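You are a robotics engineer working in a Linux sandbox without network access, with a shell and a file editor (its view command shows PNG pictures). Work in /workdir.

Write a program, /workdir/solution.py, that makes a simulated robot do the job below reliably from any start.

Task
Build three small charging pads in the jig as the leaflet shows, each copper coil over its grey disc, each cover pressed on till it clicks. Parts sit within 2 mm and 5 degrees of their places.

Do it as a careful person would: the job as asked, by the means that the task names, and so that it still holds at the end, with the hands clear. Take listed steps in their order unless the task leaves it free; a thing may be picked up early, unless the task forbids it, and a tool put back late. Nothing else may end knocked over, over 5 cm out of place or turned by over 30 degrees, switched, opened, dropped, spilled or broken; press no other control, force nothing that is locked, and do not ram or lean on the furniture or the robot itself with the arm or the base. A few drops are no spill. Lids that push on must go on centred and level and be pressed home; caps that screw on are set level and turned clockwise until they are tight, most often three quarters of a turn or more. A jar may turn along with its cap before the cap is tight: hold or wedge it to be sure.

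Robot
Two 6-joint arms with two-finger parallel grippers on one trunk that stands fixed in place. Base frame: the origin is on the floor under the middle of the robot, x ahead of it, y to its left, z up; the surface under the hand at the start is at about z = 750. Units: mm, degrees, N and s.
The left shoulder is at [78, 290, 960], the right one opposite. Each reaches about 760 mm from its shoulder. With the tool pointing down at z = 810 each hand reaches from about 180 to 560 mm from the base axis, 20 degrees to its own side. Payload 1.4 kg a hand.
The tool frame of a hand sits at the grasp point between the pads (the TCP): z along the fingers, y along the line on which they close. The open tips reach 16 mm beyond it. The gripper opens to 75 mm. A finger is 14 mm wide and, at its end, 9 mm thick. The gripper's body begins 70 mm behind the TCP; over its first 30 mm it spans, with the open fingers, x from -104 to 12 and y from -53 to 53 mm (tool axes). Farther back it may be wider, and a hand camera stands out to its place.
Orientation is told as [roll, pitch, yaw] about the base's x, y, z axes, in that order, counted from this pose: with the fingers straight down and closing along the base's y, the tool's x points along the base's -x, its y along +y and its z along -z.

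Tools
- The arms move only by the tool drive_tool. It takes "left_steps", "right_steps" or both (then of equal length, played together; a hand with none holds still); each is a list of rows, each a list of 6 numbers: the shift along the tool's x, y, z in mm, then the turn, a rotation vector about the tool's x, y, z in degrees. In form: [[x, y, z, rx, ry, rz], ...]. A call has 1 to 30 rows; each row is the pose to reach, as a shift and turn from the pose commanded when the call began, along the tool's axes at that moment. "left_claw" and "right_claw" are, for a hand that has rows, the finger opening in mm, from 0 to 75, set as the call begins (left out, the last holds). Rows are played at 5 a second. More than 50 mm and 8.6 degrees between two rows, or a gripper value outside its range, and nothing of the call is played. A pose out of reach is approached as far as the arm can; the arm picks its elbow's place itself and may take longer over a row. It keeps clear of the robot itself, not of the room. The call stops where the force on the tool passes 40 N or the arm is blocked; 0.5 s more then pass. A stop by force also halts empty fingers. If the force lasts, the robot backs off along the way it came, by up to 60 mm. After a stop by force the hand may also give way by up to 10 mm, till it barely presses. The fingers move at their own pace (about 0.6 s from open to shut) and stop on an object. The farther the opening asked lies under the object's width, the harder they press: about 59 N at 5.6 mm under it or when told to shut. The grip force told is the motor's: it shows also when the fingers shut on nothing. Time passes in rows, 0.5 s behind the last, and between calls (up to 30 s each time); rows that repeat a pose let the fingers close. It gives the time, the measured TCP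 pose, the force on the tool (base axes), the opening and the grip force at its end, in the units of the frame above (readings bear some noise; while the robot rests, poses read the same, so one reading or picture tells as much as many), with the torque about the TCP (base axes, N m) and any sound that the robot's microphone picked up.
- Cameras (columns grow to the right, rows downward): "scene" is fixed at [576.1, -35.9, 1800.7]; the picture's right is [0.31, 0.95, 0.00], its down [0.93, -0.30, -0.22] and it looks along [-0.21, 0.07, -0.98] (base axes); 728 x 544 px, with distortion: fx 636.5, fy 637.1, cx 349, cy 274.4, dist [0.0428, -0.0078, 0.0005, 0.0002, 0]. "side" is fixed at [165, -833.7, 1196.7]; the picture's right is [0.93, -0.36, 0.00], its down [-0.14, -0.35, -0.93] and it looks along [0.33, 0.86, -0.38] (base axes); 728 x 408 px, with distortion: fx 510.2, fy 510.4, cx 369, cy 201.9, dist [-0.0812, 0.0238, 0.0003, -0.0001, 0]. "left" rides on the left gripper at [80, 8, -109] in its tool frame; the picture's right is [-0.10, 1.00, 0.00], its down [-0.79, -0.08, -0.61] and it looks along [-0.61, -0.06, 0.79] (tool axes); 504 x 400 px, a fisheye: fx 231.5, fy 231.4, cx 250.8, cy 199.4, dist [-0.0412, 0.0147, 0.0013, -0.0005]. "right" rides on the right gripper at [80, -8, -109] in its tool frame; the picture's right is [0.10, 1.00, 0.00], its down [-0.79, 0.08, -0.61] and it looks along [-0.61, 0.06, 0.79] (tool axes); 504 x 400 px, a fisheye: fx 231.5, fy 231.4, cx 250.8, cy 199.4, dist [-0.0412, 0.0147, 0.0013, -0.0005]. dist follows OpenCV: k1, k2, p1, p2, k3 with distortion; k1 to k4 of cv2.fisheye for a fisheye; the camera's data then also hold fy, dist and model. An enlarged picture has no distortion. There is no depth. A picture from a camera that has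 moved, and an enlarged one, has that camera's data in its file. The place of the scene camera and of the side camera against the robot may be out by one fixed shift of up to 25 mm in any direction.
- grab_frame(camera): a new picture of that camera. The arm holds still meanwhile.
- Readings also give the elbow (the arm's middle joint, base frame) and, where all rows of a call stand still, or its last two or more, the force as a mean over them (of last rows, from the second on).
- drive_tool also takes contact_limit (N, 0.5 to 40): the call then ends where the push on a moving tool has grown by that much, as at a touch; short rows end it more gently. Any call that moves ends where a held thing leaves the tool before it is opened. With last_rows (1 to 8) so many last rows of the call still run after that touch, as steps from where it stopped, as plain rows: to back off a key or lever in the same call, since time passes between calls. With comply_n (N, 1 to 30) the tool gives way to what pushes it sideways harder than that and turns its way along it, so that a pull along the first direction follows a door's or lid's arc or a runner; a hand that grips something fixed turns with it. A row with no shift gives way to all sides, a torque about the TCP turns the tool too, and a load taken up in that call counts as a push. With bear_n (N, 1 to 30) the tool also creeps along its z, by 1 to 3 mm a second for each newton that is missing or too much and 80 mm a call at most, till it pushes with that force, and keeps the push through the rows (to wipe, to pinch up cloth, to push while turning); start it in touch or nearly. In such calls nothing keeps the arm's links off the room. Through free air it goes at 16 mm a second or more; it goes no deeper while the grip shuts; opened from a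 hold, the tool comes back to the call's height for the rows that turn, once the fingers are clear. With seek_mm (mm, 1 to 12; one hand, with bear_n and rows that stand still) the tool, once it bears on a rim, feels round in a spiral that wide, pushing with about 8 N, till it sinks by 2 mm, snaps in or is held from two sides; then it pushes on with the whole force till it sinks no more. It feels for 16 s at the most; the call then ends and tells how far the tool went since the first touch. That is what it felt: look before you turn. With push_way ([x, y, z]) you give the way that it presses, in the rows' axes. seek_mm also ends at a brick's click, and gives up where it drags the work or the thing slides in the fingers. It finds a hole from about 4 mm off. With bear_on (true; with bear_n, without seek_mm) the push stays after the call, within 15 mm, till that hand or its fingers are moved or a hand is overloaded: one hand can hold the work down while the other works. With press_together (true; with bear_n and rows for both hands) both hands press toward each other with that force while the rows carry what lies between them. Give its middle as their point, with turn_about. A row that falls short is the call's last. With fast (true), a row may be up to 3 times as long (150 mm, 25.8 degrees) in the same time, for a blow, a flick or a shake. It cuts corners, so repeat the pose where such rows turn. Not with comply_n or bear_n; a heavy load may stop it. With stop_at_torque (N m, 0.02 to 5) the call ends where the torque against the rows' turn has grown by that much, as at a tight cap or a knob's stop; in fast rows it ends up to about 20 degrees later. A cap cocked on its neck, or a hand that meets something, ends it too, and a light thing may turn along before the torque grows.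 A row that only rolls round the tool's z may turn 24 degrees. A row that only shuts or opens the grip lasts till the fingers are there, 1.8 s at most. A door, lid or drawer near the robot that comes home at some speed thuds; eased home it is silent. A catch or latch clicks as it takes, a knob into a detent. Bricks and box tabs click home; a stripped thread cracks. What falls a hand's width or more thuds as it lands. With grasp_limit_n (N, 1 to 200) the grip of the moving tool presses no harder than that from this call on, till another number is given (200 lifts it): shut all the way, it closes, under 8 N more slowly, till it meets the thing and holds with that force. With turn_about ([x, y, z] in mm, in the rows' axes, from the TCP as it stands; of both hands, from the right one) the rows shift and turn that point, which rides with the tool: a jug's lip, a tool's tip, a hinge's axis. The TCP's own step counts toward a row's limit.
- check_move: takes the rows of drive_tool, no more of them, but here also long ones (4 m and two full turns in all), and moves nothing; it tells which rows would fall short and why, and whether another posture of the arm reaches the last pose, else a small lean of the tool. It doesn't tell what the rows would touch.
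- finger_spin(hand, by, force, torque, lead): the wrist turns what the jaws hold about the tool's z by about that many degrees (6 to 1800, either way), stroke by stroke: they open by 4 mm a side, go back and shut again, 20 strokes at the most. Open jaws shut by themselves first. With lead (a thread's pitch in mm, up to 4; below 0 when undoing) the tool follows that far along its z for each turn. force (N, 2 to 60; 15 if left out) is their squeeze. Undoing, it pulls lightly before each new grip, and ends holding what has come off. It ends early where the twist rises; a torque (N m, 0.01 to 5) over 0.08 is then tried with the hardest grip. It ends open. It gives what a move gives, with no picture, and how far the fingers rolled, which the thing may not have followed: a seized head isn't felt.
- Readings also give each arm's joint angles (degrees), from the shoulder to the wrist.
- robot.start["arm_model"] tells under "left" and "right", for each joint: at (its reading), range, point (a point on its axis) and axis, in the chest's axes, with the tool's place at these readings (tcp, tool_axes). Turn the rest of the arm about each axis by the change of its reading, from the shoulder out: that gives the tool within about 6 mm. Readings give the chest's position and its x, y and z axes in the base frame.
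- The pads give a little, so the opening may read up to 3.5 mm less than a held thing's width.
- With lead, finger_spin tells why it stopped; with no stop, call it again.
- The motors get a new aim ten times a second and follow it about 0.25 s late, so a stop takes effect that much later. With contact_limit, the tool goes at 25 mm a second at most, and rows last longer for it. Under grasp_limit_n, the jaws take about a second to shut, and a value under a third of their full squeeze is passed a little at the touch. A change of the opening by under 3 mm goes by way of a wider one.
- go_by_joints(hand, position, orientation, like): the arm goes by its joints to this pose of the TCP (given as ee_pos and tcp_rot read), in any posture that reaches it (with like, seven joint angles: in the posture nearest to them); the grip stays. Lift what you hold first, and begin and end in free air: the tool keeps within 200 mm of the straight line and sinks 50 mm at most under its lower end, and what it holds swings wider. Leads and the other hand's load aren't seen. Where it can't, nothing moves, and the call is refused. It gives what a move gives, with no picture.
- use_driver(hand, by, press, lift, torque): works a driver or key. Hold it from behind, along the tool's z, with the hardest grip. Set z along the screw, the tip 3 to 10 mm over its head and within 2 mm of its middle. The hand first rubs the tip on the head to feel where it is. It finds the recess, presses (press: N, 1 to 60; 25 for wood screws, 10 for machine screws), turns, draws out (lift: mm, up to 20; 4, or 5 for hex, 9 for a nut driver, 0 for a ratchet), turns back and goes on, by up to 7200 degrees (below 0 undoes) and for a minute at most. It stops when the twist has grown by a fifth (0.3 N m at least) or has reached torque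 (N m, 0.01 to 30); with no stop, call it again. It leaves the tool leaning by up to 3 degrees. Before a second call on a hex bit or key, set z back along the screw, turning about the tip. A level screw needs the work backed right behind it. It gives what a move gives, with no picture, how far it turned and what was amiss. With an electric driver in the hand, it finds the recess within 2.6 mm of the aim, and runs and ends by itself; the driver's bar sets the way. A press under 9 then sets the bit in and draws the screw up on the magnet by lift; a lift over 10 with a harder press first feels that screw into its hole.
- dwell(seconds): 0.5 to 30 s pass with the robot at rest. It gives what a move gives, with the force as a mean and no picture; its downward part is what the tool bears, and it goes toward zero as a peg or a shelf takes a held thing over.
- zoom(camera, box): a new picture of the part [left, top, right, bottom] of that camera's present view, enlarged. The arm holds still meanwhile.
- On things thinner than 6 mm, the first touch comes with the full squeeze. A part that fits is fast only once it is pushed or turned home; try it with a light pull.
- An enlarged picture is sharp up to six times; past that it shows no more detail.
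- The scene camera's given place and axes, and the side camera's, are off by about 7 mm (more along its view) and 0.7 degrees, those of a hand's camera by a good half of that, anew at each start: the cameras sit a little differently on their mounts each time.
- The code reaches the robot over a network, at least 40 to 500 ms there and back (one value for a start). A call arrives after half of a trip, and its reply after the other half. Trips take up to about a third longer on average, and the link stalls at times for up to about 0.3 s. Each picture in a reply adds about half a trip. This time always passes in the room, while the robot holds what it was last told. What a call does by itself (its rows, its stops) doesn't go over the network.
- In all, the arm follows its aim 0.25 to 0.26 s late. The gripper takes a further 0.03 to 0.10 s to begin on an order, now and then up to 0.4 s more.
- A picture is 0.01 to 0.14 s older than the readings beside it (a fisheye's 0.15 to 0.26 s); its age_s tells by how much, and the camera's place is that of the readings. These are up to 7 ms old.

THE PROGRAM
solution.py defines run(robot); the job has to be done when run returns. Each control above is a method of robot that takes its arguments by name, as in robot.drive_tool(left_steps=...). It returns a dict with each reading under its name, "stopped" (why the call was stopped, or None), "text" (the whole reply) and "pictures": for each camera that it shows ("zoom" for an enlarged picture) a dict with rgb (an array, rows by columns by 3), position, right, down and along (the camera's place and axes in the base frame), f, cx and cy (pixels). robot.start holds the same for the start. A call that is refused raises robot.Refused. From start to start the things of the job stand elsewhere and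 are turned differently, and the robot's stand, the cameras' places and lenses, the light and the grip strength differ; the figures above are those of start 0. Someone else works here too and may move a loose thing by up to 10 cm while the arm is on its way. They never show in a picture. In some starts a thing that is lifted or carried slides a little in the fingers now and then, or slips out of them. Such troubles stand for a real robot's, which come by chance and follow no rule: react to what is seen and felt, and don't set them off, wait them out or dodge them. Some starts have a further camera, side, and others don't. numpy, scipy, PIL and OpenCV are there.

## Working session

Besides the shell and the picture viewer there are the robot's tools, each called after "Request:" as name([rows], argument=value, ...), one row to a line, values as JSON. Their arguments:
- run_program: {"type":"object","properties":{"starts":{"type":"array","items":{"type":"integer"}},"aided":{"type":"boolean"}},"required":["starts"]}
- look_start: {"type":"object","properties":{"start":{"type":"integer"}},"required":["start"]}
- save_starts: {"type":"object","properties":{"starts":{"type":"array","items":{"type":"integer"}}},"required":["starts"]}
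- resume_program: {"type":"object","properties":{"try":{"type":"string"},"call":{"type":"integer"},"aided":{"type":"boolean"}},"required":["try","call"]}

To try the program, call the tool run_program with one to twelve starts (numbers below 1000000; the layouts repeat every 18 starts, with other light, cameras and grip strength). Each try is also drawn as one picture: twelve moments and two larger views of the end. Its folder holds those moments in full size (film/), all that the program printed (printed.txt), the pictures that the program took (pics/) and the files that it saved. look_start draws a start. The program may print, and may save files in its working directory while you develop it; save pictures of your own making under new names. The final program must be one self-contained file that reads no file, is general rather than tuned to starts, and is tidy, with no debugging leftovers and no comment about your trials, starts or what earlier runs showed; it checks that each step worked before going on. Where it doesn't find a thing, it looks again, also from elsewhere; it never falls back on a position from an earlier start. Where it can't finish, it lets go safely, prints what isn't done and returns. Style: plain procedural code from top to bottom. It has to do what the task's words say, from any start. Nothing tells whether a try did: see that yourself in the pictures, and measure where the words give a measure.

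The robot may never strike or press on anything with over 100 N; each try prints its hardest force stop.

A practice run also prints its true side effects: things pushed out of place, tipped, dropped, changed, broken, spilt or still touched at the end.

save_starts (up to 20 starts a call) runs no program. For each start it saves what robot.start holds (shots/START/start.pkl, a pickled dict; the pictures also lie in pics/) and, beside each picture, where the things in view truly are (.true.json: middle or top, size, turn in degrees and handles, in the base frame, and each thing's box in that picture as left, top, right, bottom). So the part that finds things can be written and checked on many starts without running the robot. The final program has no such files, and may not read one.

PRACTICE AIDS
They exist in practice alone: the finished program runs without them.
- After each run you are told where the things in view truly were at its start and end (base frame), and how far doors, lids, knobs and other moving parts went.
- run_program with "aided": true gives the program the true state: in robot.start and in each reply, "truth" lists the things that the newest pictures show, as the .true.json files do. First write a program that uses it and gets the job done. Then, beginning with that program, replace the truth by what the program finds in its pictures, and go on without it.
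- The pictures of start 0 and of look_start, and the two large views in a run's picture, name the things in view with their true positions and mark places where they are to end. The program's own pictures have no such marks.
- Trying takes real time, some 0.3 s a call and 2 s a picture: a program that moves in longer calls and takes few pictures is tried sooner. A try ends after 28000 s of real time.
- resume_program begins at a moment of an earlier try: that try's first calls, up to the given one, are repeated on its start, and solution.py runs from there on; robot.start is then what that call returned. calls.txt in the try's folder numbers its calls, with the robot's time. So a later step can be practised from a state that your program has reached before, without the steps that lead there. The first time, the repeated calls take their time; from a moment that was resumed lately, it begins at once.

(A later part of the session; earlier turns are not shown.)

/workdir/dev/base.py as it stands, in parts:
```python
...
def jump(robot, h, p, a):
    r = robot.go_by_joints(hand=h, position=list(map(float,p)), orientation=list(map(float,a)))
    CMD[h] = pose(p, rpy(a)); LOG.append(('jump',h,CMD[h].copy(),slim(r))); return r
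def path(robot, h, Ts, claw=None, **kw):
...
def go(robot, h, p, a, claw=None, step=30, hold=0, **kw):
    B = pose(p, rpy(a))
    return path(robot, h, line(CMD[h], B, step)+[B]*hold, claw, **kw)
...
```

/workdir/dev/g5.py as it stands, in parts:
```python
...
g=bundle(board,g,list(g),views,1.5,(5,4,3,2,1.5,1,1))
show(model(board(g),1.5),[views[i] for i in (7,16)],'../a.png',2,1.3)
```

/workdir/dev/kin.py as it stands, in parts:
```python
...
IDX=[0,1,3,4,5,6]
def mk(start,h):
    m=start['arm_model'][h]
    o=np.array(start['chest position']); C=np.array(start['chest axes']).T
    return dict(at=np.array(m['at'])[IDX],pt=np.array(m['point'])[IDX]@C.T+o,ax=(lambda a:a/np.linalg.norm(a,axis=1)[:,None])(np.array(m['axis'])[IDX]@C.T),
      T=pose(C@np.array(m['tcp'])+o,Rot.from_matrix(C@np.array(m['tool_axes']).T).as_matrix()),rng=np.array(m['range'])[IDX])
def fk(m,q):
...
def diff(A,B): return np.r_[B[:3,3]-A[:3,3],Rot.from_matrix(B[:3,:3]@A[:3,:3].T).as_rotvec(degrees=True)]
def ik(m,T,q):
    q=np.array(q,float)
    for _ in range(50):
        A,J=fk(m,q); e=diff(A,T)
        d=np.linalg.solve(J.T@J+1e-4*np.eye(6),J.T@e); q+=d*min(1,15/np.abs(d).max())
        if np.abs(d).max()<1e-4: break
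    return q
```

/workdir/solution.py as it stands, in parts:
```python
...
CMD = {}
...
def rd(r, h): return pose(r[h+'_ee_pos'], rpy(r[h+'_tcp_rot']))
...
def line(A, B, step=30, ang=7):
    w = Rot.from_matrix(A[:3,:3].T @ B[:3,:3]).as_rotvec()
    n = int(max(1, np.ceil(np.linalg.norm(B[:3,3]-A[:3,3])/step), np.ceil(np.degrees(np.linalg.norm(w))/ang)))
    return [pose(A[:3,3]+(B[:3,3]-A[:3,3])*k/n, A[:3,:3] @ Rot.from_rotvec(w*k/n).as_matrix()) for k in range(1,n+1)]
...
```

View /workdir/a.png

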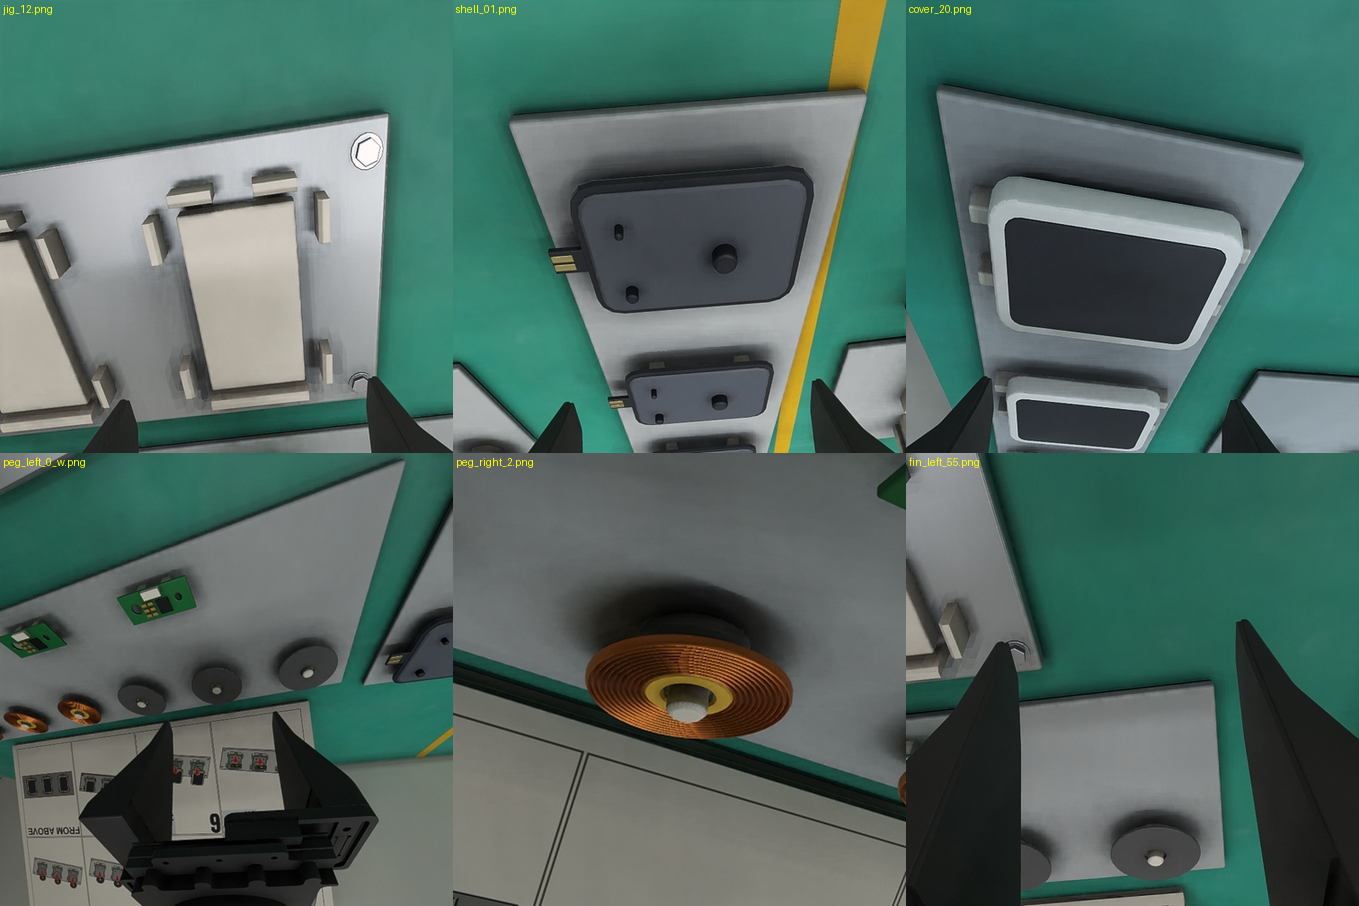

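View /workdir/runs/002_start8/leaf.png

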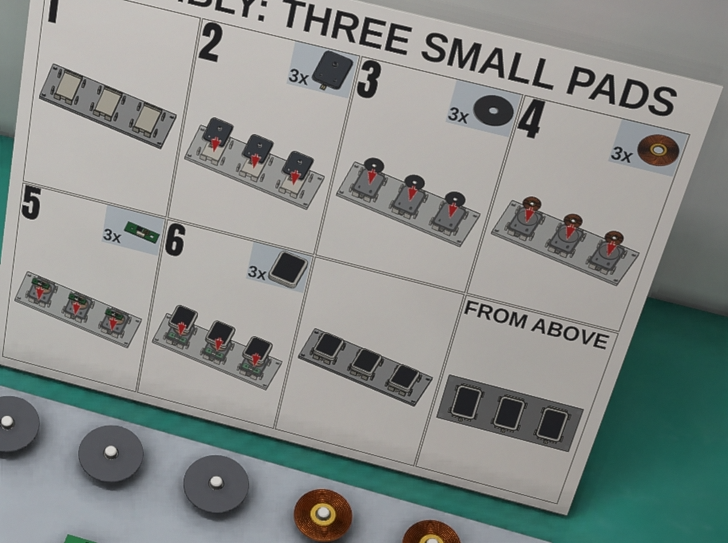

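```bash
cd /workdir/dev && cat ../runs/006_start0/solution.py | sed -n '/^def run/,$p'; python - <<'E'
from kin import *
np.set_printoptions(precision=2,suppress=True,linewidth=200)
S,L=pickle.load(open('../runs/006_start0/log.pkl','rb'))
h='left'; m=mk(S,h); pq=None
for k,(kind,_,Cm,r) in enumerate(L[3:]):
    q=np.array(r[h+'_joint angles'])[IDX]; qc=ik(m,Cm,q); qm=ik(m,rd(r,h),q)
    if pq is not None: print(k,kind,'dcmd',qc-pc,'dq',qm-pq,'lag',qc-qm, 'F',np.array(r[h+'_contact_force']))
    pq=qm;pc=qc
print(q, L[5][3][h+'_ee_pos'],L[5][3][h+'_tcp_rot'],L[5][3][h+'_joint angles'])
E
```

```text
def run(robot):
    tr={}
    for t in robot.start['truth']: tr.setdefault(t['name'],[]).append(t['centre'])
    J=np.array(tr['circuit board'][1])-[110,0,0]
    jump(robot,'right',[260,-450,950],[0,0,0])
    h='left'; m=mk(robot.start,h)
    jump(robot,h,[J[0]+20,J[1],870],[0,-10,0])
    r=go(robot,h,[J[0]+20,J[1],835],[0,-10,0],hold=2)
    q0=ik(m,CMD[h],np.array(r[h+'_joint angles'])[IDX])
    band=np.array([.3,1.2,.9,.9,.7,.6])
    seq=list(np.arange(0,2.6,.25))+list(np.arange(2.25,-2.6,-.25))+list(np.arange(-2.25,0.1,.25))+[2,-2,1.5,-1.5,2.5,-2.5]
    for k,s in enumerate(seq):
        T=fk(m,q0+s*band*[1,1,-1,1,1,1])[0]
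        r=path(robot,h,[T,T] if k%2 else [T])
        snap(robot,h,[132,40,372,280],f'st_{k:02d}')
    for k in range(3):
        r=robot.dwell(seconds=3); LOG.append(('dwell',h,CMD[h].copy(),slim(r)))
    pickle.dump((robot.start,LOG),open('log.pkl','wb'))
1 path dcmd [ 0.07  0.3  -0.22  0.22  0.17  0.15] dq [-0.01  0.08 -0.09  0.09  0.08  0.1 ] lag [-0.22  1.03  0.67 -0.59  0.72  0.55] F [ 0.6 -2.2  2.7]
2 path dcmd [ 0.08  0.3  -0.23  0.23  0.18  0.15] dq [ 0.02  0.42  0.17 -0.15  0.31  0.17] lag [-0.16  0.92  0.28 -0.22  0.59  0.53] F [-3.9  3.1  1.6]
3 path dcmd [ 0.07  0.3  -0.22  0.22  0.17  0.15] dq [-0.    0.13 -0.06  0.02  0.1   0.2 ] lag [-0.08  1.09  0.11 -0.02  0.67  0.48] F [-1.5  1.7  1.8]
4 path dcmd [ 0.07  0.3  -0.22  0.22  0.17  0.15] dq [ 0.01 -0.01  0.04 -0.03  0.    0.01] lag [-0.02  1.4  -0.15  0.24  0.84  0.62] F [-0.3 -0.4  3. ]
5 path dcmd [ 0.08  0.3  -0.23  0.23  0.18  0.15] dq [ 0.04  0.23  0.18 -0.09  0.33  0.37] lag [ 0.02  1.46 -0.56  0.55  0.69  0.4 ] F [-3.8  3.8  0.7]
6 path dcmd [ 0.08  0.3  -0.23  0.23  0.18  0.15] dq [ 0.12  0.56 -0.22  0.16  0.22  0.09] lag [-0.03  1.2  -0.56  0.61  0.65  0.46] F [-3.5  5.2  0.4]
7 path dcmd [ 0.07  0.3  -0.22  0.22  0.17  0.15] dq [-0.02 -0.04  0.11 -0.15  0.07 -0.03] lag [ 0.06  1.54 -0.9   0.99  0.76  0.64] F [-3.5  3.7  2. ]
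8 path dcmd [ 0.08  0.3  -0.23  0.23  0.18  0.15] dq [ 0.06  0.4  -0.11  0.2   0.21  0.02] lag [ 0.08  1.44 -1.02  1.02  0.72  0.76] F [-5.5  4.7  0.8]
9 path dcmd [ 0.08  0.3  -0.23  0.23  0.18  0.15] dq [ 0.07  0.53 -0.3   0.55  0.33  0.56] lag [ 0.08  1.21 -0.94  0.69  0.57  0.35] F [-4.9  6.6 -1.3]
10 path dcmd [ 0.07  0.3  -0.22  0.22  0.17  0.15] dq [ 0.01  0.04 -0.05  0.02  0.01  0.12] lag [ 0.14  1.46 -1.12  0.89  0.73  0.38] F [-5.3  6.7  0.6]
11 path dcmd [-0.07 -0.3   0.22 -0.22 -0.17 -0.15] dq [ 0.01  0.01 -0.04  0.03  0.    0.01] lag [ 0.06  1.16 -0.85  0.64  0.56  0.22] F [-5.2  7.2  0.1]
12 path dcmd [-0.07 -0.3   0.22 -0.22 -0.17 -0.15] dq [-0.06  0.01 -0.02  0.   -0.01 -0.06] lag [ 0.05  0.84 -0.61  0.41  0.39  0.14] F [-3.7  5.2  0. ]
13 path dcmd [-0.07 -0.3   0.22 -0.22 -0.17 -0.15] dq [ 0.02 -0.03  0.03  0.14  0.    0.03] lag [-0.05  0.57 -0.41  0.04  0.21 -0.05] F [-6.6  6.8 -0.9]
14 path dcmd [-0.07 -0.3   0.22 -0.22 -0.17 -0.15] dq [-0.09  0.07 -0.15  0.15 -0.07  0.01] lag [-0.03  0.2  -0.04 -0.33  0.11 -0.21] F [-1.7  3.  -0.2]
15 path dcmd [-0.07 -0.3   0.22 -0.22 -0.17 -0.15] dq [-0.03  0.01 -0.04  0.03 -0.   -0.03] lag [-0.07 -0.11  0.22 -0.58 -0.06 -0.33] F [-2.2  1.8 -0.3]
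16 path dcmd [-0.08 -0.3   0.23 -0.23 -0.18 -0.15] dq [-0.07 -0.12  0.18 -0.23 -0.01 -0.19] lag [-0.08 -0.29  0.27 -0.58 -0.23 -0.3 ] F [ 1.4 -2.6  0.6]
17 path dcmd [-0.07 -0.3   0.23 -0.23 -0.18 -0.15] dq [ 0.01  0.02 -0.03  0.01  0.    0.01] lag [-0.17 -0.61  0.52 -0.82 -0.4  -0.46] F [ 0.5 -0.4  0.2]
18 path dcmd [-0.08 -0.3   0.23 -0.23 -0.18 -0.15] dq [-0.06 -0.01  0.44 -0.66 -0.08 -0.09] lag [-0.18 -0.9   0.31 -0.39 -0.5  -0.52] F [ 4.3 -6.1  0.5]
19 path dcmd [-0.08 -0.3   0.23 -0.23 -0.18 -0.15] dq [-0.02 -0.09  0.12 -0.25 -0.07 -0.05] lag [-0.23 -1.11  0.41 -0.36 -0.6  -0.62] F [ 4.  -5.6 -0.4]
20 path dcmd [-0.08 -0.3   0.23 -0.23 -0.18 -0.15] dq [-0.01  0.07 -0.15  0.06 -0.01 -0.11] lag [-0.3  -1.49  0.78 -0.64 -0.77 -0.66] F [ 5.7 -7.2 -0.8]
21 path dcmd [-0.08 -0.3   0.23 -0.23 -0.18 -0.15] dq [-0.06 -0.14  0.41 -0.3  -0.45 -0.27] lag [-0.31 -1.64  0.6  -0.57 -0.49 -0.54] F [ 6.8 -8.7 -1.5]
22 path dcmd [-0.08 -0.3   0.23 -0.23 -0.18 -0.15] dq [ 0.   -0.09 -0.1   0.05 -0.   -0.02] lag [-0.39 -1.85  0.93 -0.85 -0.67 -0.67] F [ 5.2 -7.7 -1.7]
23 path dcmd [-0.07 -0.3   0.22 -0.22 -0.17 -0.15] dq [-0.08 -0.72  0.77 -0.53 -0.19 -0.43] lag [-0.38 -1.43  0.38 -0.54 -0.66 -0.39] F [ 5.8 -7.4 -0.8]
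24 path dcmd [-0.08 -0.3   0.23 -0.23 -0.18 -0.15] dq [-0.01  0.01 -0.04  0.03 -0.   -0.01] lag [-0.45 -1.74  0.64 -0.79 -0.83 -0.53] F [ 5.8 -7.4 -1.2]
25 path dcmd [-0.07 -0.3   0.22 -0.22 -0.17 -0.15] dq [-0.05 -0.32  0.06 -0.25 -0.24 -0.21] lag [-0.48 -1.72  0.8  -0.76 -0.77 -0.48] F [ 6.5 -7.9 -1.2]
26 path dcmd [-0.07 -0.3   0.22 -0.22 -0.17 -0.15] dq [-0.13 -0.57  0.75 -0.47 -0.15 -0.06] lag [-0.42 -1.45  0.28 -0.52 -0.8  -0.56] F [ 6.5 -7.1  0.1]
27 path dcmd [-0.08 -0.3   0.23 -0.23 -0.18 -0.15] dq [-0.1  -0.03 -0.03 -0.17 -0.38 -0.22] lag [-0.4  -1.72  0.53 -0.57 -0.59 -0.5 ] F [ 4.5 -5.4 -1.3]
28 path dcmd [-0.07 -0.3   0.22 -0.22 -0.17 -0.15] dq [-0.18 -0.25 -0.01 -0.09 -0.22 -0.02] lag [-0.3  -1.77  0.76 -0.71 -0.55 -0.63] F [ 6.5 -7.4 -0.1]
29 path dcmd [-0.07 -0.3   0.22 -0.22 -0.17 -0.15] dq [-0.1  -0.55  0.44 -0.41 -0.26 -0.35] lag [-0.28 -1.51  0.54 -0.52 -0.46 -0.43] F [ 6.9 -8.1 -1. ]
30 path dcmd [-0.08 -0.3   0.23 -0.23 -0.18 -0.15] dq [-0.03 -0.07  0.1  -0.1  -0.08 -0.03] lag [-0.33 -1.74  0.67 -0.64 -0.56 -0.55] F [ 5.4 -5.2 -1.7]
31 path dcmd [ 0.08  0.3  -0.23  0.23  0.18  0.15] dq [ 0.  0. -0.  0.  0.  0.] lag [-0.25 -1.44  0.44 -0.42 -0.38 -0.4 ] F [ 4.8 -6.4 -0.9]
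32 path dcmd [ 0.08  0.3  -0.23  0.23  0.18  0.15] dq [ 0.05  0.06 -0.08  0.1   0.08  0.06] lag [-0.23 -1.2   0.29 -0.29 -0.29 -0.31] F [ 4.4 -3.5 -0.3]
33 path dcmd [ 0.08  0.3  -0.23  0.23  0.18  0.15] dq [-0.03 -0.02  0.03 -0.01 -0.   -0.03] lag [-0.13 -0.88  0.04 -0.05 -0.11 -0.13] F [ 5.4 -4.2 -0.2]
34 path dcmd [ 0.08  0.3  -0.23  0.23  0.18  0.15] dq [-0.02 -0.    0.   -0.   -0.   -0.02] lag [-0.04 -0.58 -0.18  0.18  0.07  0.04] F [ 1.6 -2.1 -1.5]
35 path dcmd [ 0.08  0.3  -0.23  0.23  0.18  0.15] dq [ 0.11 -0.   -0.    0.    0.14  0.01] lag [-0.07 -0.28 -0.41  0.4   0.1   0.18] F [ 0.3 -1.4 -0.5]
36 path dcmd [ 0.08  0.3  -0.22  0.22  0.18  0.15] dq [-0.04  0.05 -0.08  0.11 -0.06  0.07] lag [ 0.04 -0.03 -0.55  0.51  0.34  0.26] F [-2.5  2.1 -1.7]
37 path dcmd [ 0.08  0.3  -0.22  0.22  0.17  0.15] dq [ 0.08 -0.02  0.07  0.02  0.08  0.09] lag [ 0.03  0.28 -0.84  0.71  0.43  0.32] F [-3.5  4.2 -0.7]
38 path dcmd [ 0.07  0.3  -0.22  0.22  0.17  0.15] dq [ 0.05  0.01 -0.04  0.04  0.01  0.05] lag [ 0.06  0.57 -1.02  0.9   0.6   0.42] F [-3.   2.8 -0.6]
39 path dcmd [ 0.07  0.3  -0.22  0.22  0.17  0.15] dq [ 0.08  0.03 -0.05  0.09  0.37  0.08] lag [ 0.06  0.84 -1.2   1.04  0.4   0.49] F [-4.5  5.2 -0.4]
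40 path dcmd [ 0.07  0.3  -0.22  0.22  0.17  0.15] dq [ 0.01  0.02 -0.56  0.71  0.03  0.22] lag [ 0.13  1.12 -0.87  0.56  0.55  0.42] F [-6.1  7.3 -0.1]
41 path dcmd [ 0.6  2.4 -1.8  1.8  1.4  1.2] dq [ 0.46  2.49 -1.8   1.9   1.31  1.07] lag [ 0.26  1.04 -0.86  0.46  0.64  0.55] F [-6.2  9.1 -0.6]
42 path dcmd [-1.2 -4.8  3.6 -3.6 -2.8 -2.4] dq [-0.55 -1.91  1.68 -1.49 -1.44 -0.95] lag [-0.39 -1.85  1.06 -1.65 -0.73 -0.9 ] F [ 4.6 -7.2 -0.8]
43 path dcmd [ 1.05  4.2  -3.15  3.15  2.45  2.1 ] dq [ 0.37  1.04 -1.12  0.79  1.    0.75] lag [ 0.29  1.31 -0.97  0.71  0.72  0.45] F [-5.   5.5  0.4]
44 path dcmd [-0.9 -3.6  2.7 -2.7 -2.1 -1.8] dq [-0.32 -0.34  0.68 -0.63 -0.57 -0.65] lag [-0.29 -1.95  1.05 -1.37 -0.81 -0.7 ] F [ 6.2 -7.2 -2. ]
45 path dcmd [ 1.2  4.8 -3.6  3.6  2.8  2.4] dq [ 0.47  1.48 -1.29  1.31  1.21  0.85] lag [ 0.45  1.36 -1.27  0.93  0.78  0.85] F [-6.   6.8  0.4]
46 path dcmd [-1.5 -6.   4.5 -4.5 -3.5 -3. ] dq [-0.65 -3.08  2.32 -1.98 -1.76 -1.27] lag [-0.4  -1.55  0.91 -1.6  -0.96 -0.87] F [ 6.3 -7.9  1. ]
47 dwell dcmd [-0.  0. -0.  0. -0. -0.] dq [-0.19 -0.42  0.18 -0.71 -0.56 -0.39] lag [-0.22 -1.14  0.73 -0.89 -0.4  -0.49] F [ 5.3 -6.3 -0.3]
48 dwell dcmd [ 0.  0. -0.  0.  0.  0.] dq [-0.03 -0.05  0.08 -0.04 -0.   -0.03] lag [-0.19 -1.09  0.65 -0.86 -0.4  -0.46] F [ 4.8 -5.7 -0.5]
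49 dwell dcmd [0. 0. 0. 0. 0. 0.] dq [-0.02 -0.04  0.04 -0.01 -0.   -0.02] lag [-0.17 -1.05  0.61 -0.85 -0.4  -0.44] F [ 4.1 -4.6 -0.1]
[44.3 39.8 81.5 49.9 95.7 43.4] [360.1, -17.3, 840.4] [-0.4, -10.1, -0.5] [45.2, 41.4, 0.0, 79.1, 52.0, 96.8, 44.2]
```

```bash
cd /workdir && (sed -n '1,/^def snap/p' dev/base.py | head -n -1; sed -n '4,$p' dev/kin.py; cat <<'E'
def run(robot):
    rng=np.random.default_rng(1)
    jump(robot,'right',[260,-450,950],[0,0,0])
    h='left'; m=mk(robot.start,h)
    jump(robot,h,[350,30,870],[0,-10,0])
    r=go(robot,h,[350,30,845],[0,-10,0],hold=2)
    rq=lambda r: ik(m,rd(r,h),np.array(r[h+'_joint angles'])[IDX])
    q0=rq(r); q=q0.copy(); out=[]
    band=np.array([.27,1.25,.8,.75,.6,.5]); bias=np.zeros(6)
    def do(tag,qs,want):
        nonlocal q
        r=path(robot,h,[fk(m,x)[0] for x in qs]); q1=rq(r); out.append((tag,np.array(qs),q.copy(),want,q1,r['time'],r[h+'_contact_force'])); q=q1
    for k in range(90):
        d=rng.choice([0.15,0.3,0.5,0.8,1.2,2,3],6)*rng.choice([-1,1],6)
        d=np.where(np.abs(q+d-q0)>3.1,-d,d)
        c=q+d+band*np.sign(d)
        do('ff',[c]*4,q+d)
    for rep in range(2):
      for sg in (1,-1):
        for s in np.arange(0.8,2.7,0.15):
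            sv=sg*np.array([1,1,-1,1,1,1]) if rep==0 else sg*np.array([1,-1,-1,-1,1,-1])
            do('pulse',[q+s*sv*band,q,q],s*sv)
    A=fk(m,q0)[0]
    for k in range(16):
        off=rng.normal(0,1,3)*(k>5)
        U=A.copy(); U[:3,3]+=off+[0,0,20]; D=A.copy(); D[:3,3]+=off
        qu=ik(m,U,q0)+np.array([1,0,0,0,1.5,1.5]); qd=ik(m,D,q0); sg=np.sign(qd-qu)
        do('up',[qu-sg*band]*3,qu)
        do('down',[qu+sg*band+(qd-qu)*t for t in (0.3,0.6,0.85,1,1,1)],qd)
    pickle.dump((robot.start,out),open('log.pkl','wb'))
E
) > solution.py && python -c "import solution"
```

```text
(no output)
```

Request:
run_program(starts=[0,4])

```text
start 0: the program crashed; ended at 9 s after 8 calls; force stops 0; side effects: none; picture: runs/007_start0/film.png
truly, at the start (base frame, mm): bottom shell middle [365.0, 333.0, 771.0], turned -4.0 degrees; ferrite disc middle [526.0, 177.0, 767.0], turned -90.0 degrees; copper coil middle [528.0, -51.0, 767.0], turned -90.0 degrees; circuit board middle [450.0, 86.0, 768.0], turned -90.0 degrees; bottom shell middle [465.0, 326.0, 771.0], turned -4.0 degrees; ferrite disc middle [527.0, 101.0, 767.0], turned -90.0 degrees; copper coil middle [529.0, -127.0, 767.0], turned -90.0 degrees; circuit board middle [451.0, -14.0, 768.0], turned -90.0 degrees; bottom shell middle [565.0, 320.0, 771.0], turned -4.0 degrees; ferrite disc middle [527.0, 25.0, 767.0], turned -90.0 degrees; copper coil middle [529.0, -203.0, 767.0], turned -90.0 degrees; circuit board middle [452.0, -114.0, 768.0], turned -90.0 degrees; top cover middle [364.0, -322.0, 771.0], turned -4.0 degrees; top cover middle [463.0, -329.0, 771.0], turned -4.0 degrees; top cover middle [563.0, -336.0, 771.0], turned -4.0 degrees; peg board middle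 [498.0, -14.0, 761.0], turned -90.0 degrees
truly, at the end (base frame, mm): bottom shell middle [365.0, 333.0, 771.0], turned -4.0 degrees; ferrite disc middle [526.0, 177.0, 767.0], turned -90.0 degrees; copper coil middle [528.0, -51.0, 767.0], turned -90.0 degrees; circuit board middle [450.0, 86.0, 768.0], turned -90.0 degrees; bottom shell middle [465.0, 326.0, 771.0], turned -4.0 degrees; ferrite disc middle [527.0, 101.0, 767.0], turned -90.0 degrees; copper coil middle [529.0, -127.0, 767.0], turned -90.0 degrees; circuit board middle [451.0, -14.0, 768.0], turned -90.0 degrees; bottom shell middle [565.0, 320.0, 771.0], turned -4.0 degrees; ferrite disc middle [527.0, 25.0, 767.0], turned -90.0 degrees; copper coil middle [529.0, -203.0, 767.0], turned -90.0 degrees; circuit board middle [452.0, -114.0, 768.0], turned -90.0 degrees; top cover middle [364.0, -322.0, 771.0], turned -4.0 degrees; top cover middle [463.0, -329.0, 771.0], turned -4.0 degrees; top cover middle [563.0, -336.0, 771.0], turned -4.0 degrees; peg board middle [498.0, -14.0, 761.0], turned -90.0 degrees
Traceback (most recent call last):
  File "solution.py", line 73, in run
    do('ff',[c]*4,q+d)
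    ~~^^^^^^^^^^^^^^^^
  File "solution.py", line 68, in do
    r=path(robot,h,[fk(m,x)[0] for x in qs]); q1=rq(r); out.append((tag,np.array(qs),q.copy(),want,q1,r['time'],r[h+'_contact_force'])); q=q1
  File "solution.py", line 23, in path
    r = robot.drive_tool(**a, **kw)
Refused: row 1 steps farther than a row can; nothing moved

start 4: the program crashed; ended at 46 s after 28 calls; force stops 0; side effects: none; picture: runs/007_start4/film.png
truly, at the start (base frame, mm): bottom shell middle [299.0, 305.0, 771.0], turned -3.0 degrees; ferrite disc middle [493.0, 192.0, 767.0], turned -89.0 degrees; copper coil middle [495.0, -36.0, 767.0], turned -89.0 degrees; circuit board middle [417.0, 101.0, 768.0], turned -89.0 degrees; bottom shell middle [399.0, 300.0, 771.0], turned -3.0 degrees; ferrite disc middle [494.0, 116.0, 767.0], turned -89.0 degrees; copper coil middle [496.0, -112.0, 767.0], turned -89.0 degrees; circuit board middle [418.0, 1.0, 768.0], turned -89.0 degrees; bottom shell middle [499.0, 295.0, 771.0], turned -3.0 degrees; ferrite disc middle [494.0, 40.0, 767.0], turned -89.0 degrees; copper coil middle [497.0, -188.0, 767.0], turned -89.0 degrees; circuit board middle [419.0, -99.0, 768.0], turned -89.0 degrees; top cover middle [264.0, -307.0, 771.0], turned -1.0 degrees; top cover middle [364.0, -308.0, 771.0], turned -1.0 degrees; top cover middle [464.0, -309.0, 771.0], turned -1.0 degrees; shell board middle [399.0, 307.0, 758.0], turned -93.0 degrees
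truly, at the end (base frame, mm): bottom shell middle [299.0, 305.0, 771.0], turned -3.0 degrees; ferrite disc middle [493.0, 192.0, 767.0], turned -89.0 degrees; copper coil middle [495.0, -36.0, 767.0], turned -89.0 degrees; circuit board middle [417.0, 101.0, 768.0], turned -89.0 degrees; bottom shell middle [399.0, 300.0, 771.0], turned -3.0 degrees; ferrite disc middle [494.0, 116.0, 767.0], turned -89.0 degrees; copper coil middle [496.0, -112.0, 767.0], turned -89.0 degrees; circuit board middle [418.0, 1.0, 768.0], turned -89.0 degrees; bottom shell middle [499.0, 295.0, 771.0], turned -3.0 degrees; ferrite disc middle [494.0, 40.0, 767.0], turned -89.0 degrees; copper coil middle [497.0, -188.0, 767.0], turned -89.0 degrees; circuit board middle [419.0, -99.0, 768.0], turned -89.0 degrees; top cover middle [264.0, -307.0, 771.0], turned -1.0 degrees; top cover middle [364.0, -308.0, 771.0], turned -1.0 degrees; top cover middle [464.0, -309.0, 771.0], turned -1.0 degrees; peg board middle [465.0, 2.0, 761.0], turned -89.0 degrees
Traceback (most recent call last):
  File "solution.py", line 73, in run
    do('ff',[c]*4,q+d)
    ~~^^^^^^^^^^^^^^^^
  File "solution.py", line 68, in do
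    r=path(robot,h,[fk(m,x)[0] for x in qs]); q1=rq(r); out.append((tag,np.array(qs),q.copy(),want,q1,r['time'],r[h+'_contact_force'])); q=q1
  File "solution.py", line 23, in path
    r = robot.drive_tool(**a, **kw)
Refused: row 1 steps farther than a row can; nothing moved
```

```bash
cd /workdir && sed -i "s/do('ff',\[c\]\*4,q+d)/do('ff',[(ik(m,CMD[h],q)+c)\/2]+[c]*4,q+d)/; s/do('pulse',\[q+s/do('rest',[(ik(m,CMD[h],q)+q)\/2,q],q) if s<0.85 else 0; do('pulse',[q+s/" solution.py && tail -22 solution.py
```

```text
    band=np.array([.27,1.25,.8,.75,.6,.5]); bias=np.zeros(6)
    def do(tag,qs,want):
        nonlocal q
        r=path(robot,h,[fk(m,x)[0] for x in qs]); q1=rq(r); out.append((tag,np.array(qs),q.copy(),want,q1,r['time'],r[h+'_contact_force'])); q=q1
    for k in range(90):
        d=rng.choice([0.15,0.3,0.5,0.8,1.2,2,3],6)*rng.choice([-1,1],6)
        d=np.where(np.abs(q+d-q0)>3.1,-d,d)
        c=q+d+band*np.sign(d)
        do('ff',[(ik(m,CMD[h],q)+c)/2]+[c]*4,q+d)
    for rep in range(2):
      for sg in (1,-1):
        for s in np.arange(0.8,2.7,0.15):
            sv=sg*np.array([1,1,-1,1,1,1]) if rep==0 else sg*np.array([1,-1,-1,-1,1,-1])
            do('rest',[(ik(m,CMD[h],q)+q)/2,q],q) if s<0.85 else 0; do('pulse',[q+s*sv*band,q,q],s*sv)
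    A=fk(m,q0)[0]
    for k in range(16):
        off=rng.normal(0,1,3)*(k>5)
        U=A.copy(); U[:3,3]+=off+[0,0,20]; D=A.copy(); D[:3,3]+=off
        qu=ik(m,U,q0)+np.array([1,0,0,0,1.5,1.5]); qd=ik(m,D,q0); sg=np.sign(qd-qu)
        do('up',[qu-sg*band]*3,qu)
        do('down',[qu+sg*band+(qd-qu)*t for t in (0.3,0.6,0.85,1,1,1)],qd)
    pickle.dump((robot.start,out),open('log.pkl','wb'))
```

Request:
run_program(starts=[4], aided=true)

```text
start 4: the program crashed; ended at 238 s after 135 calls; force stops 0; side effects: none; picture: runs/008_start4/film.png
truly, at the start (base frame, mm): bottom shell middle [299.0, 305.0, 771.0], turned -3.0 degrees; ferrite disc middle [493.0, 192.0, 767.0], turned -89.0 degrees; copper coil middle [495.0, -36.0, 767.0], turned -89.0 degrees; circuit board middle [417.0, 101.0, 768.0], turned -89.0 degrees; bottom shell middle [399.0, 300.0, 771.0], turned -3.0 degrees; ferrite disc middle [494.0, 116.0, 767.0], turned -89.0 degrees; copper coil middle [496.0, -112.0, 767.0], turned -89.0 degrees; circuit board middle [418.0, 1.0, 768.0], turned -89.0 degrees; bottom shell middle [499.0, 295.0, 771.0], turned -3.0 degrees; ferrite disc middle [494.0, 40.0, 767.0], turned -89.0 degrees; copper coil middle [497.0, -188.0, 767.0], turned -89.0 degrees; circuit board middle [419.0, -99.0, 768.0], turned -89.0 degrees; top cover middle [264.0, -307.0, 771.0], turned -1.0 degrees; top cover middle [364.0, -308.0, 771.0], turned -1.0 degrees; top cover middle [464.0, -309.0, 771.0], turned -1.0 degrees; shell board middle [399.0, 307.0, 758.0], turned -93.0 degrees
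truly, at the end (base frame, mm): bottom shell middle [299.0, 305.0, 771.0], turned -3.0 degrees; ferrite disc middle [493.0, 192.0, 767.0], turned -89.0 degrees; copper coil middle [495.0, -36.0, 767.0], turned -89.0 degrees; circuit board middle [417.0, 101.0, 768.0], turned -89.0 degrees; bottom shell middle [399.0, 300.0, 771.0], turned -3.0 degrees; ferrite disc middle [494.0, 116.0, 767.0], turned -89.0 degrees; copper coil middle [496.0, -112.0, 767.0], turned -89.0 degrees; circuit board middle [418.0, 1.0, 768.0], turned -89.0 degrees; bottom shell middle [499.0, 295.0, 771.0], turned -3.0 degrees; ferrite disc middle [494.0, 40.0, 767.0], turned -89.0 degrees; copper coil middle [497.0, -188.0, 767.0], turned -89.0 degrees; circuit board middle [419.0, -99.0, 768.0], turned -89.0 degrees; top cover middle [264.0, -307.0, 771.0], turned -1.0 degrees; top cover middle [364.0, -308.0, 771.0], turned -1.0 degrees; top cover middle [464.0, -309.0, 771.0], turned -1.0 degrees; peg board middle [465.0, 2.0, 761.0], turned -89.0 degrees
Traceback (most recent call last):
  File "solution.py", line 78, in run
    do('rest',[(ik(m,CMD[h],q)+q)/2,q],q) if s<0.85 else 0; do('pulse',[q+s*sv*band,q,q],s*sv)
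                                                            ~~^^^^^^^^^^^^^^^^^^^^^^^^^^^^^^^^
  File "solution.py", line 68, in do
    r=path(robot,h,[fk(m,x)[0] for x in qs]); q1=rq(r); out.append((tag,np.array(qs),q.copy(),want,q1,r['time'],r[h+'_contact_force'])); q=q1
  File "solution.py", line 23, in path
    r = robot.drive_tool(**a, **kw)
Refused: row 1 steps farther than a row can; nothing moved
```

```bash
cd /workdir && sed -i "s/np.arange(0.8,2.7,0.15)/np.arange(0.8,2.25,0.1)/; s/r=path(robot,h,\[fk(m,x)\[0\] for x in qs\]); q1/r=path(robot,h,[fk(m,x)[0] for x in qs],fast=True); q1/" solution.py && sed -i "s/,fast=True); q1/,**(dict(fast=True) if tag=='pulse' else {})); q1/" solution.py && python -c "import solution"
```

```text
(no output)
```

Request:
run_program(starts=[4], aided=true)

```text
start 4: the program crashed; ended at 273 s after 158 calls; force stops 0; side effects: none; picture: runs/009_start4/film.png
truly, at the start (base frame, mm): bottom shell middle [299.0, 305.0, 771.0], turned -3.0 degrees; ferrite disc middle [493.0, 192.0, 767.0], turned -89.0 degrees; copper coil middle [495.0, -36.0, 767.0], turned -89.0 degrees; circuit board middle [417.0, 101.0, 768.0], turned -89.0 degrees; bottom shell middle [399.0, 300.0, 771.0], turned -3.0 degrees; ferrite disc middle [494.0, 116.0, 767.0], turned -89.0 degrees; copper coil middle [496.0, -112.0, 767.0], turned -89.0 degrees; circuit board middle [418.0, 1.0, 768.0], turned -89.0 degrees; bottom shell middle [499.0, 295.0, 771.0], turned -3.0 degrees; ferrite disc middle [494.0, 40.0, 767.0], turned -89.0 degrees; copper coil middle [497.0, -188.0, 767.0], turned -89.0 degrees; circuit board middle [419.0, -99.0, 768.0], turned -89.0 degrees; top cover middle [264.0, -307.0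, 771.0], turned -1.0 degrees; top cover middle [364.0, -308.0, 771.0], turned -1.0 degrees; top cover middle [464.0, -309.0, 771.0], turned -1.0 degrees; shell board middle [399.0, 307.0, 758.0], turned -93.0 degrees
truly, at the end (base frame, mm): bottom shell middle [299.0, 305.0, 771.0], turned -3.0 degrees; ferrite disc middle [493.0, 192.0, 767.0], turned -89.0 degrees; copper coil middle [495.0, -36.0, 767.0], turned -89.0 degrees; circuit board middle [417.0, 101.0, 768.0], turned -89.0 degrees; bottom shell middle [399.0, 300.0, 771.0], turned -3.0 degrees; ferrite disc middle [494.0, 116.0, 767.0], turned -89.0 degrees; copper coil middle [496.0, -112.0, 767.0], turned -89.0 degrees; circuit board middle [418.0, 1.0, 768.0], turned -89.0 degrees; bottom shell middle [499.0, 295.0, 771.0], turned -3.0 degrees; ferrite disc middle [494.0, 40.0, 767.0], turned -89.0 degrees; copper coil middle [497.0, -188.0, 767.0], turned -89.0 degrees; circuit board middle [419.0, -99.0, 768.0], turned -89.0 degrees; top cover middle [264.0, -307.0, 771.0], turned -1.0 degrees; top cover middle [364.0, -308.0, 771.0], turned -1.0 degrees; top cover middle [464.0, -309.0, 771.0], turned -1.0 degrees; peg board middle [465.0, 2.0, 761.0], turned -89.0 degrees
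solution.py:54: RuntimeWarning: divide by zero encountered in scalar divide
  d=np.linalg.solve(J.T@J+1e-4*np.eye(6),J.T@e); q+=d*min(1,15/np.abs(d).max())
Traceback (most recent call last):
  File "solution.py", line 84, in run
    do('up',[qu-sg*band]*3,qu)
    ~~^^^^^^^^^^^^^^^^^^^^^^^^
  File "solution.py", line 68, in do
    r=path(robot,h,[fk(m,x)[0] for x in qs],**(dict(fast=True) if tag=='pulse' else {})); q1=rq(r); out.append((tag,np.array(qs),q.copy(),want,q1,r['time'],r[h+'_contact_force'])); q=q1
  File "solution.py", line 23, in path
    r = robot.drive_tool(**a, **kw)
Refused: row 1 steps farther than a row can; nothing moved
```

```bash
cd /workdir && python - <<'E'
s=open('solution.py').read()
s=s.replace("r=path(robot,h,[fk(m,x)[0] for x in qs],**(dict(fast=True) if tag=='pulse' else {}));","Ts=[CMD[h]]\n        for x in qs: Ts+=line(Ts[-1],fk(m,x)[0],*((140,24) if tag=='pulse' else (45,8)))\n        r=path(robot,h,Ts[1:],**(dict(fast=True) if tag=='pulse' else {}));")
s=s.replace("r[h+'_contact_force'])); q=q1","r[h+'_contact_force'])); q=q1; pickle.dump((robot.start['arm_model'],out),open('log.pkl','wb'))")
s=s.replace("    pickle.dump((robot.start,out),open('log.pkl','wb'))\n","")
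open('solution.py','w').write(s)
E
python -c "import solution"; grep -n "def do" -A6 solution.py
```

```text
66:    def do(tag,qs,want):
67-        nonlocal q
68-        Ts=[CMD[h]]
69-        for x in qs: Ts+=line(Ts[-1],fk(m,x)[0],*((140,24) if tag=='pulse' else (45,8)))
70-        r=path(robot,h,Ts[1:],**(dict(fast=True) if tag=='pulse' else {})); q1=rq(r); out.append((tag,np.array(qs),q.copy(),want,q1,r['time'],r[h+'_contact_force'])); q=q1; pickle.dump((robot.start['arm_model'],out),open('log.pkl','wb'))
71-    for k in range(90):
72-        d=rng.choice([0.15,0.3,0.5,0.8,1.2,2,3],6)*rng.choice([-1,1],6)
```

Request:
run_program(starts=[4], aided=true)

```text
start 4: the program ran to its end; ended at 332 s after 189 calls; force stops 0; side effects: none; picture: runs/010_start4/film.png
truly, at the start (base frame, mm): bottom shell middle [299.0, 305.0, 771.0], turned -3.0 degrees; ferrite disc middle [493.0, 192.0, 767.0], turned -89.0 degrees; copper coil middle [495.0, -36.0, 767.0], turned -89.0 degrees; circuit board middle [417.0, 101.0, 768.0], turned -89.0 degrees; bottom shell middle [399.0, 300.0, 771.0], turned -3.0 degrees; ferrite disc middle [494.0, 116.0, 767.0], turned -89.0 degrees; copper coil middle [496.0, -112.0, 767.0], turned -89.0 degrees; circuit board middle [418.0, 1.0, 768.0], turned -89.0 degrees; bottom shell middle [499.0, 295.0, 771.0], turned -3.0 degrees; ferrite disc middle [494.0, 40.0, 767.0], turned -89.0 degrees; copper coil middle [497.0, -188.0, 767.0], turned -89.0 degrees; circuit board middle [419.0, -99.0, 768.0], turned -89.0 degrees; top cover middle [264.0, -307.0, 771.0], turned -1.0 degrees; top cover middle [364.0, -308.0, 771.0], turned -1.0 degrees; top cover middle [464.0, -309.0, 771.0], turned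 -1.0 degrees; shell board middle [399.0, 307.0, 758.0], turned -93.0 degrees
truly, at the end (base frame, mm): bottom shell middle [299.0, 305.0, 771.0], turned -3.0 degrees; ferrite disc middle [493.0, 192.0, 767.0], turned -89.0 degrees; copper coil middle [495.0, -36.0, 767.0], turned -89.0 degrees; circuit board middle [417.0, 101.0, 768.0], turned -89.0 degrees; bottom shell middle [399.0, 300.0, 771.0], turned -3.0 degrees; ferrite disc middle [494.0, 116.0, 767.0], turned -89.0 degrees; copper coil middle [496.0, -112.0, 767.0], turned -89.0 degrees; circuit board middle [418.0, 1.0, 768.0], turned -89.0 degrees; bottom shell middle [499.0, 295.0, 771.0], turned -3.0 degrees; ferrite disc middle [494.0, 40.0, 767.0], turned -89.0 degrees; copper coil middle [497.0, -188.0, 767.0], turned -89.0 degrees; circuit board middle [419.0, -99.0, 768.0], turned -89.0 degrees; top cover middle [264.0, -307.0, 771.0], turned -1.0 degrees; top cover middle [364.0, -308.0, 771.0], turned -1.0 degrees; top cover middle [464.0, -309.0, 771.0], turned -1.0 degrees; peg board middle [465.0, 2.0, 761.0], turned -89.0 degrees
solution.py:54: RuntimeWarning: divide by zero encountered in scalar divide
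  d=np.linalg.solve(J.T@J+1e-4*np.eye(6),J.T@e); q+=d*min(1,15/np.abs(d).max())
```

```bash
cd /workdir/dev && cat > an3.py <<'E'
from kin import *
import matplotlib; matplotlib.use('Agg'); import matplotlib.pyplot as plt
np.set_printoptions(precision=2,suppress=True,linewidth=200)
am,out=pickle.load(open('../runs/010_start4/log.pkl','rb'))
m=mk({'arm_model':am,'chest position':[0,0,960],'chest axes':np.eye(3)},'left')
fig,ax=plt.subplots(3,6,figsize=(19,10))
F=[o for o in out if o[0]=='ff']; P=[o for o in out if o[0]=='pulse']
for j in range(6):
    ax[0,j].plot([o[3][j]-o[2][j] for o in F],[o[4][j]-o[3][j] for o in F],'.'); ax[0,j].grid()
    ax[1,j].plot([o[4][j]-o[2][j] for o in F],[o[1][-1][j]-o[4][j] for o in F],'.'); ax[1,j].grid()
    ax[2,j].plot([o[3][j] for o in P],[o[4][j]-o[2][j] for o in P],'.'); ax[2,j].grid()
plt.tight_layout(); plt.savefig('../a.png',dpi=75)
for o in out:
    if o[0]=='down': print(o[4]-o[3],diff(fk(m,o[3])[0],fk(m,o[4])[0]), o[3]-o[2])
E
python an3.py
```

```text
Traceback (most recent call last):
  File "/workdir/dev/an3.py", line 2, in <module>
    import matplotlib; matplotlib.use('Agg'); import matplotlib.pyplot as plt
    ^^^^^^^^^^^^^^^^^
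ModuleNotFoundError: No module named 'matplotlib'
```

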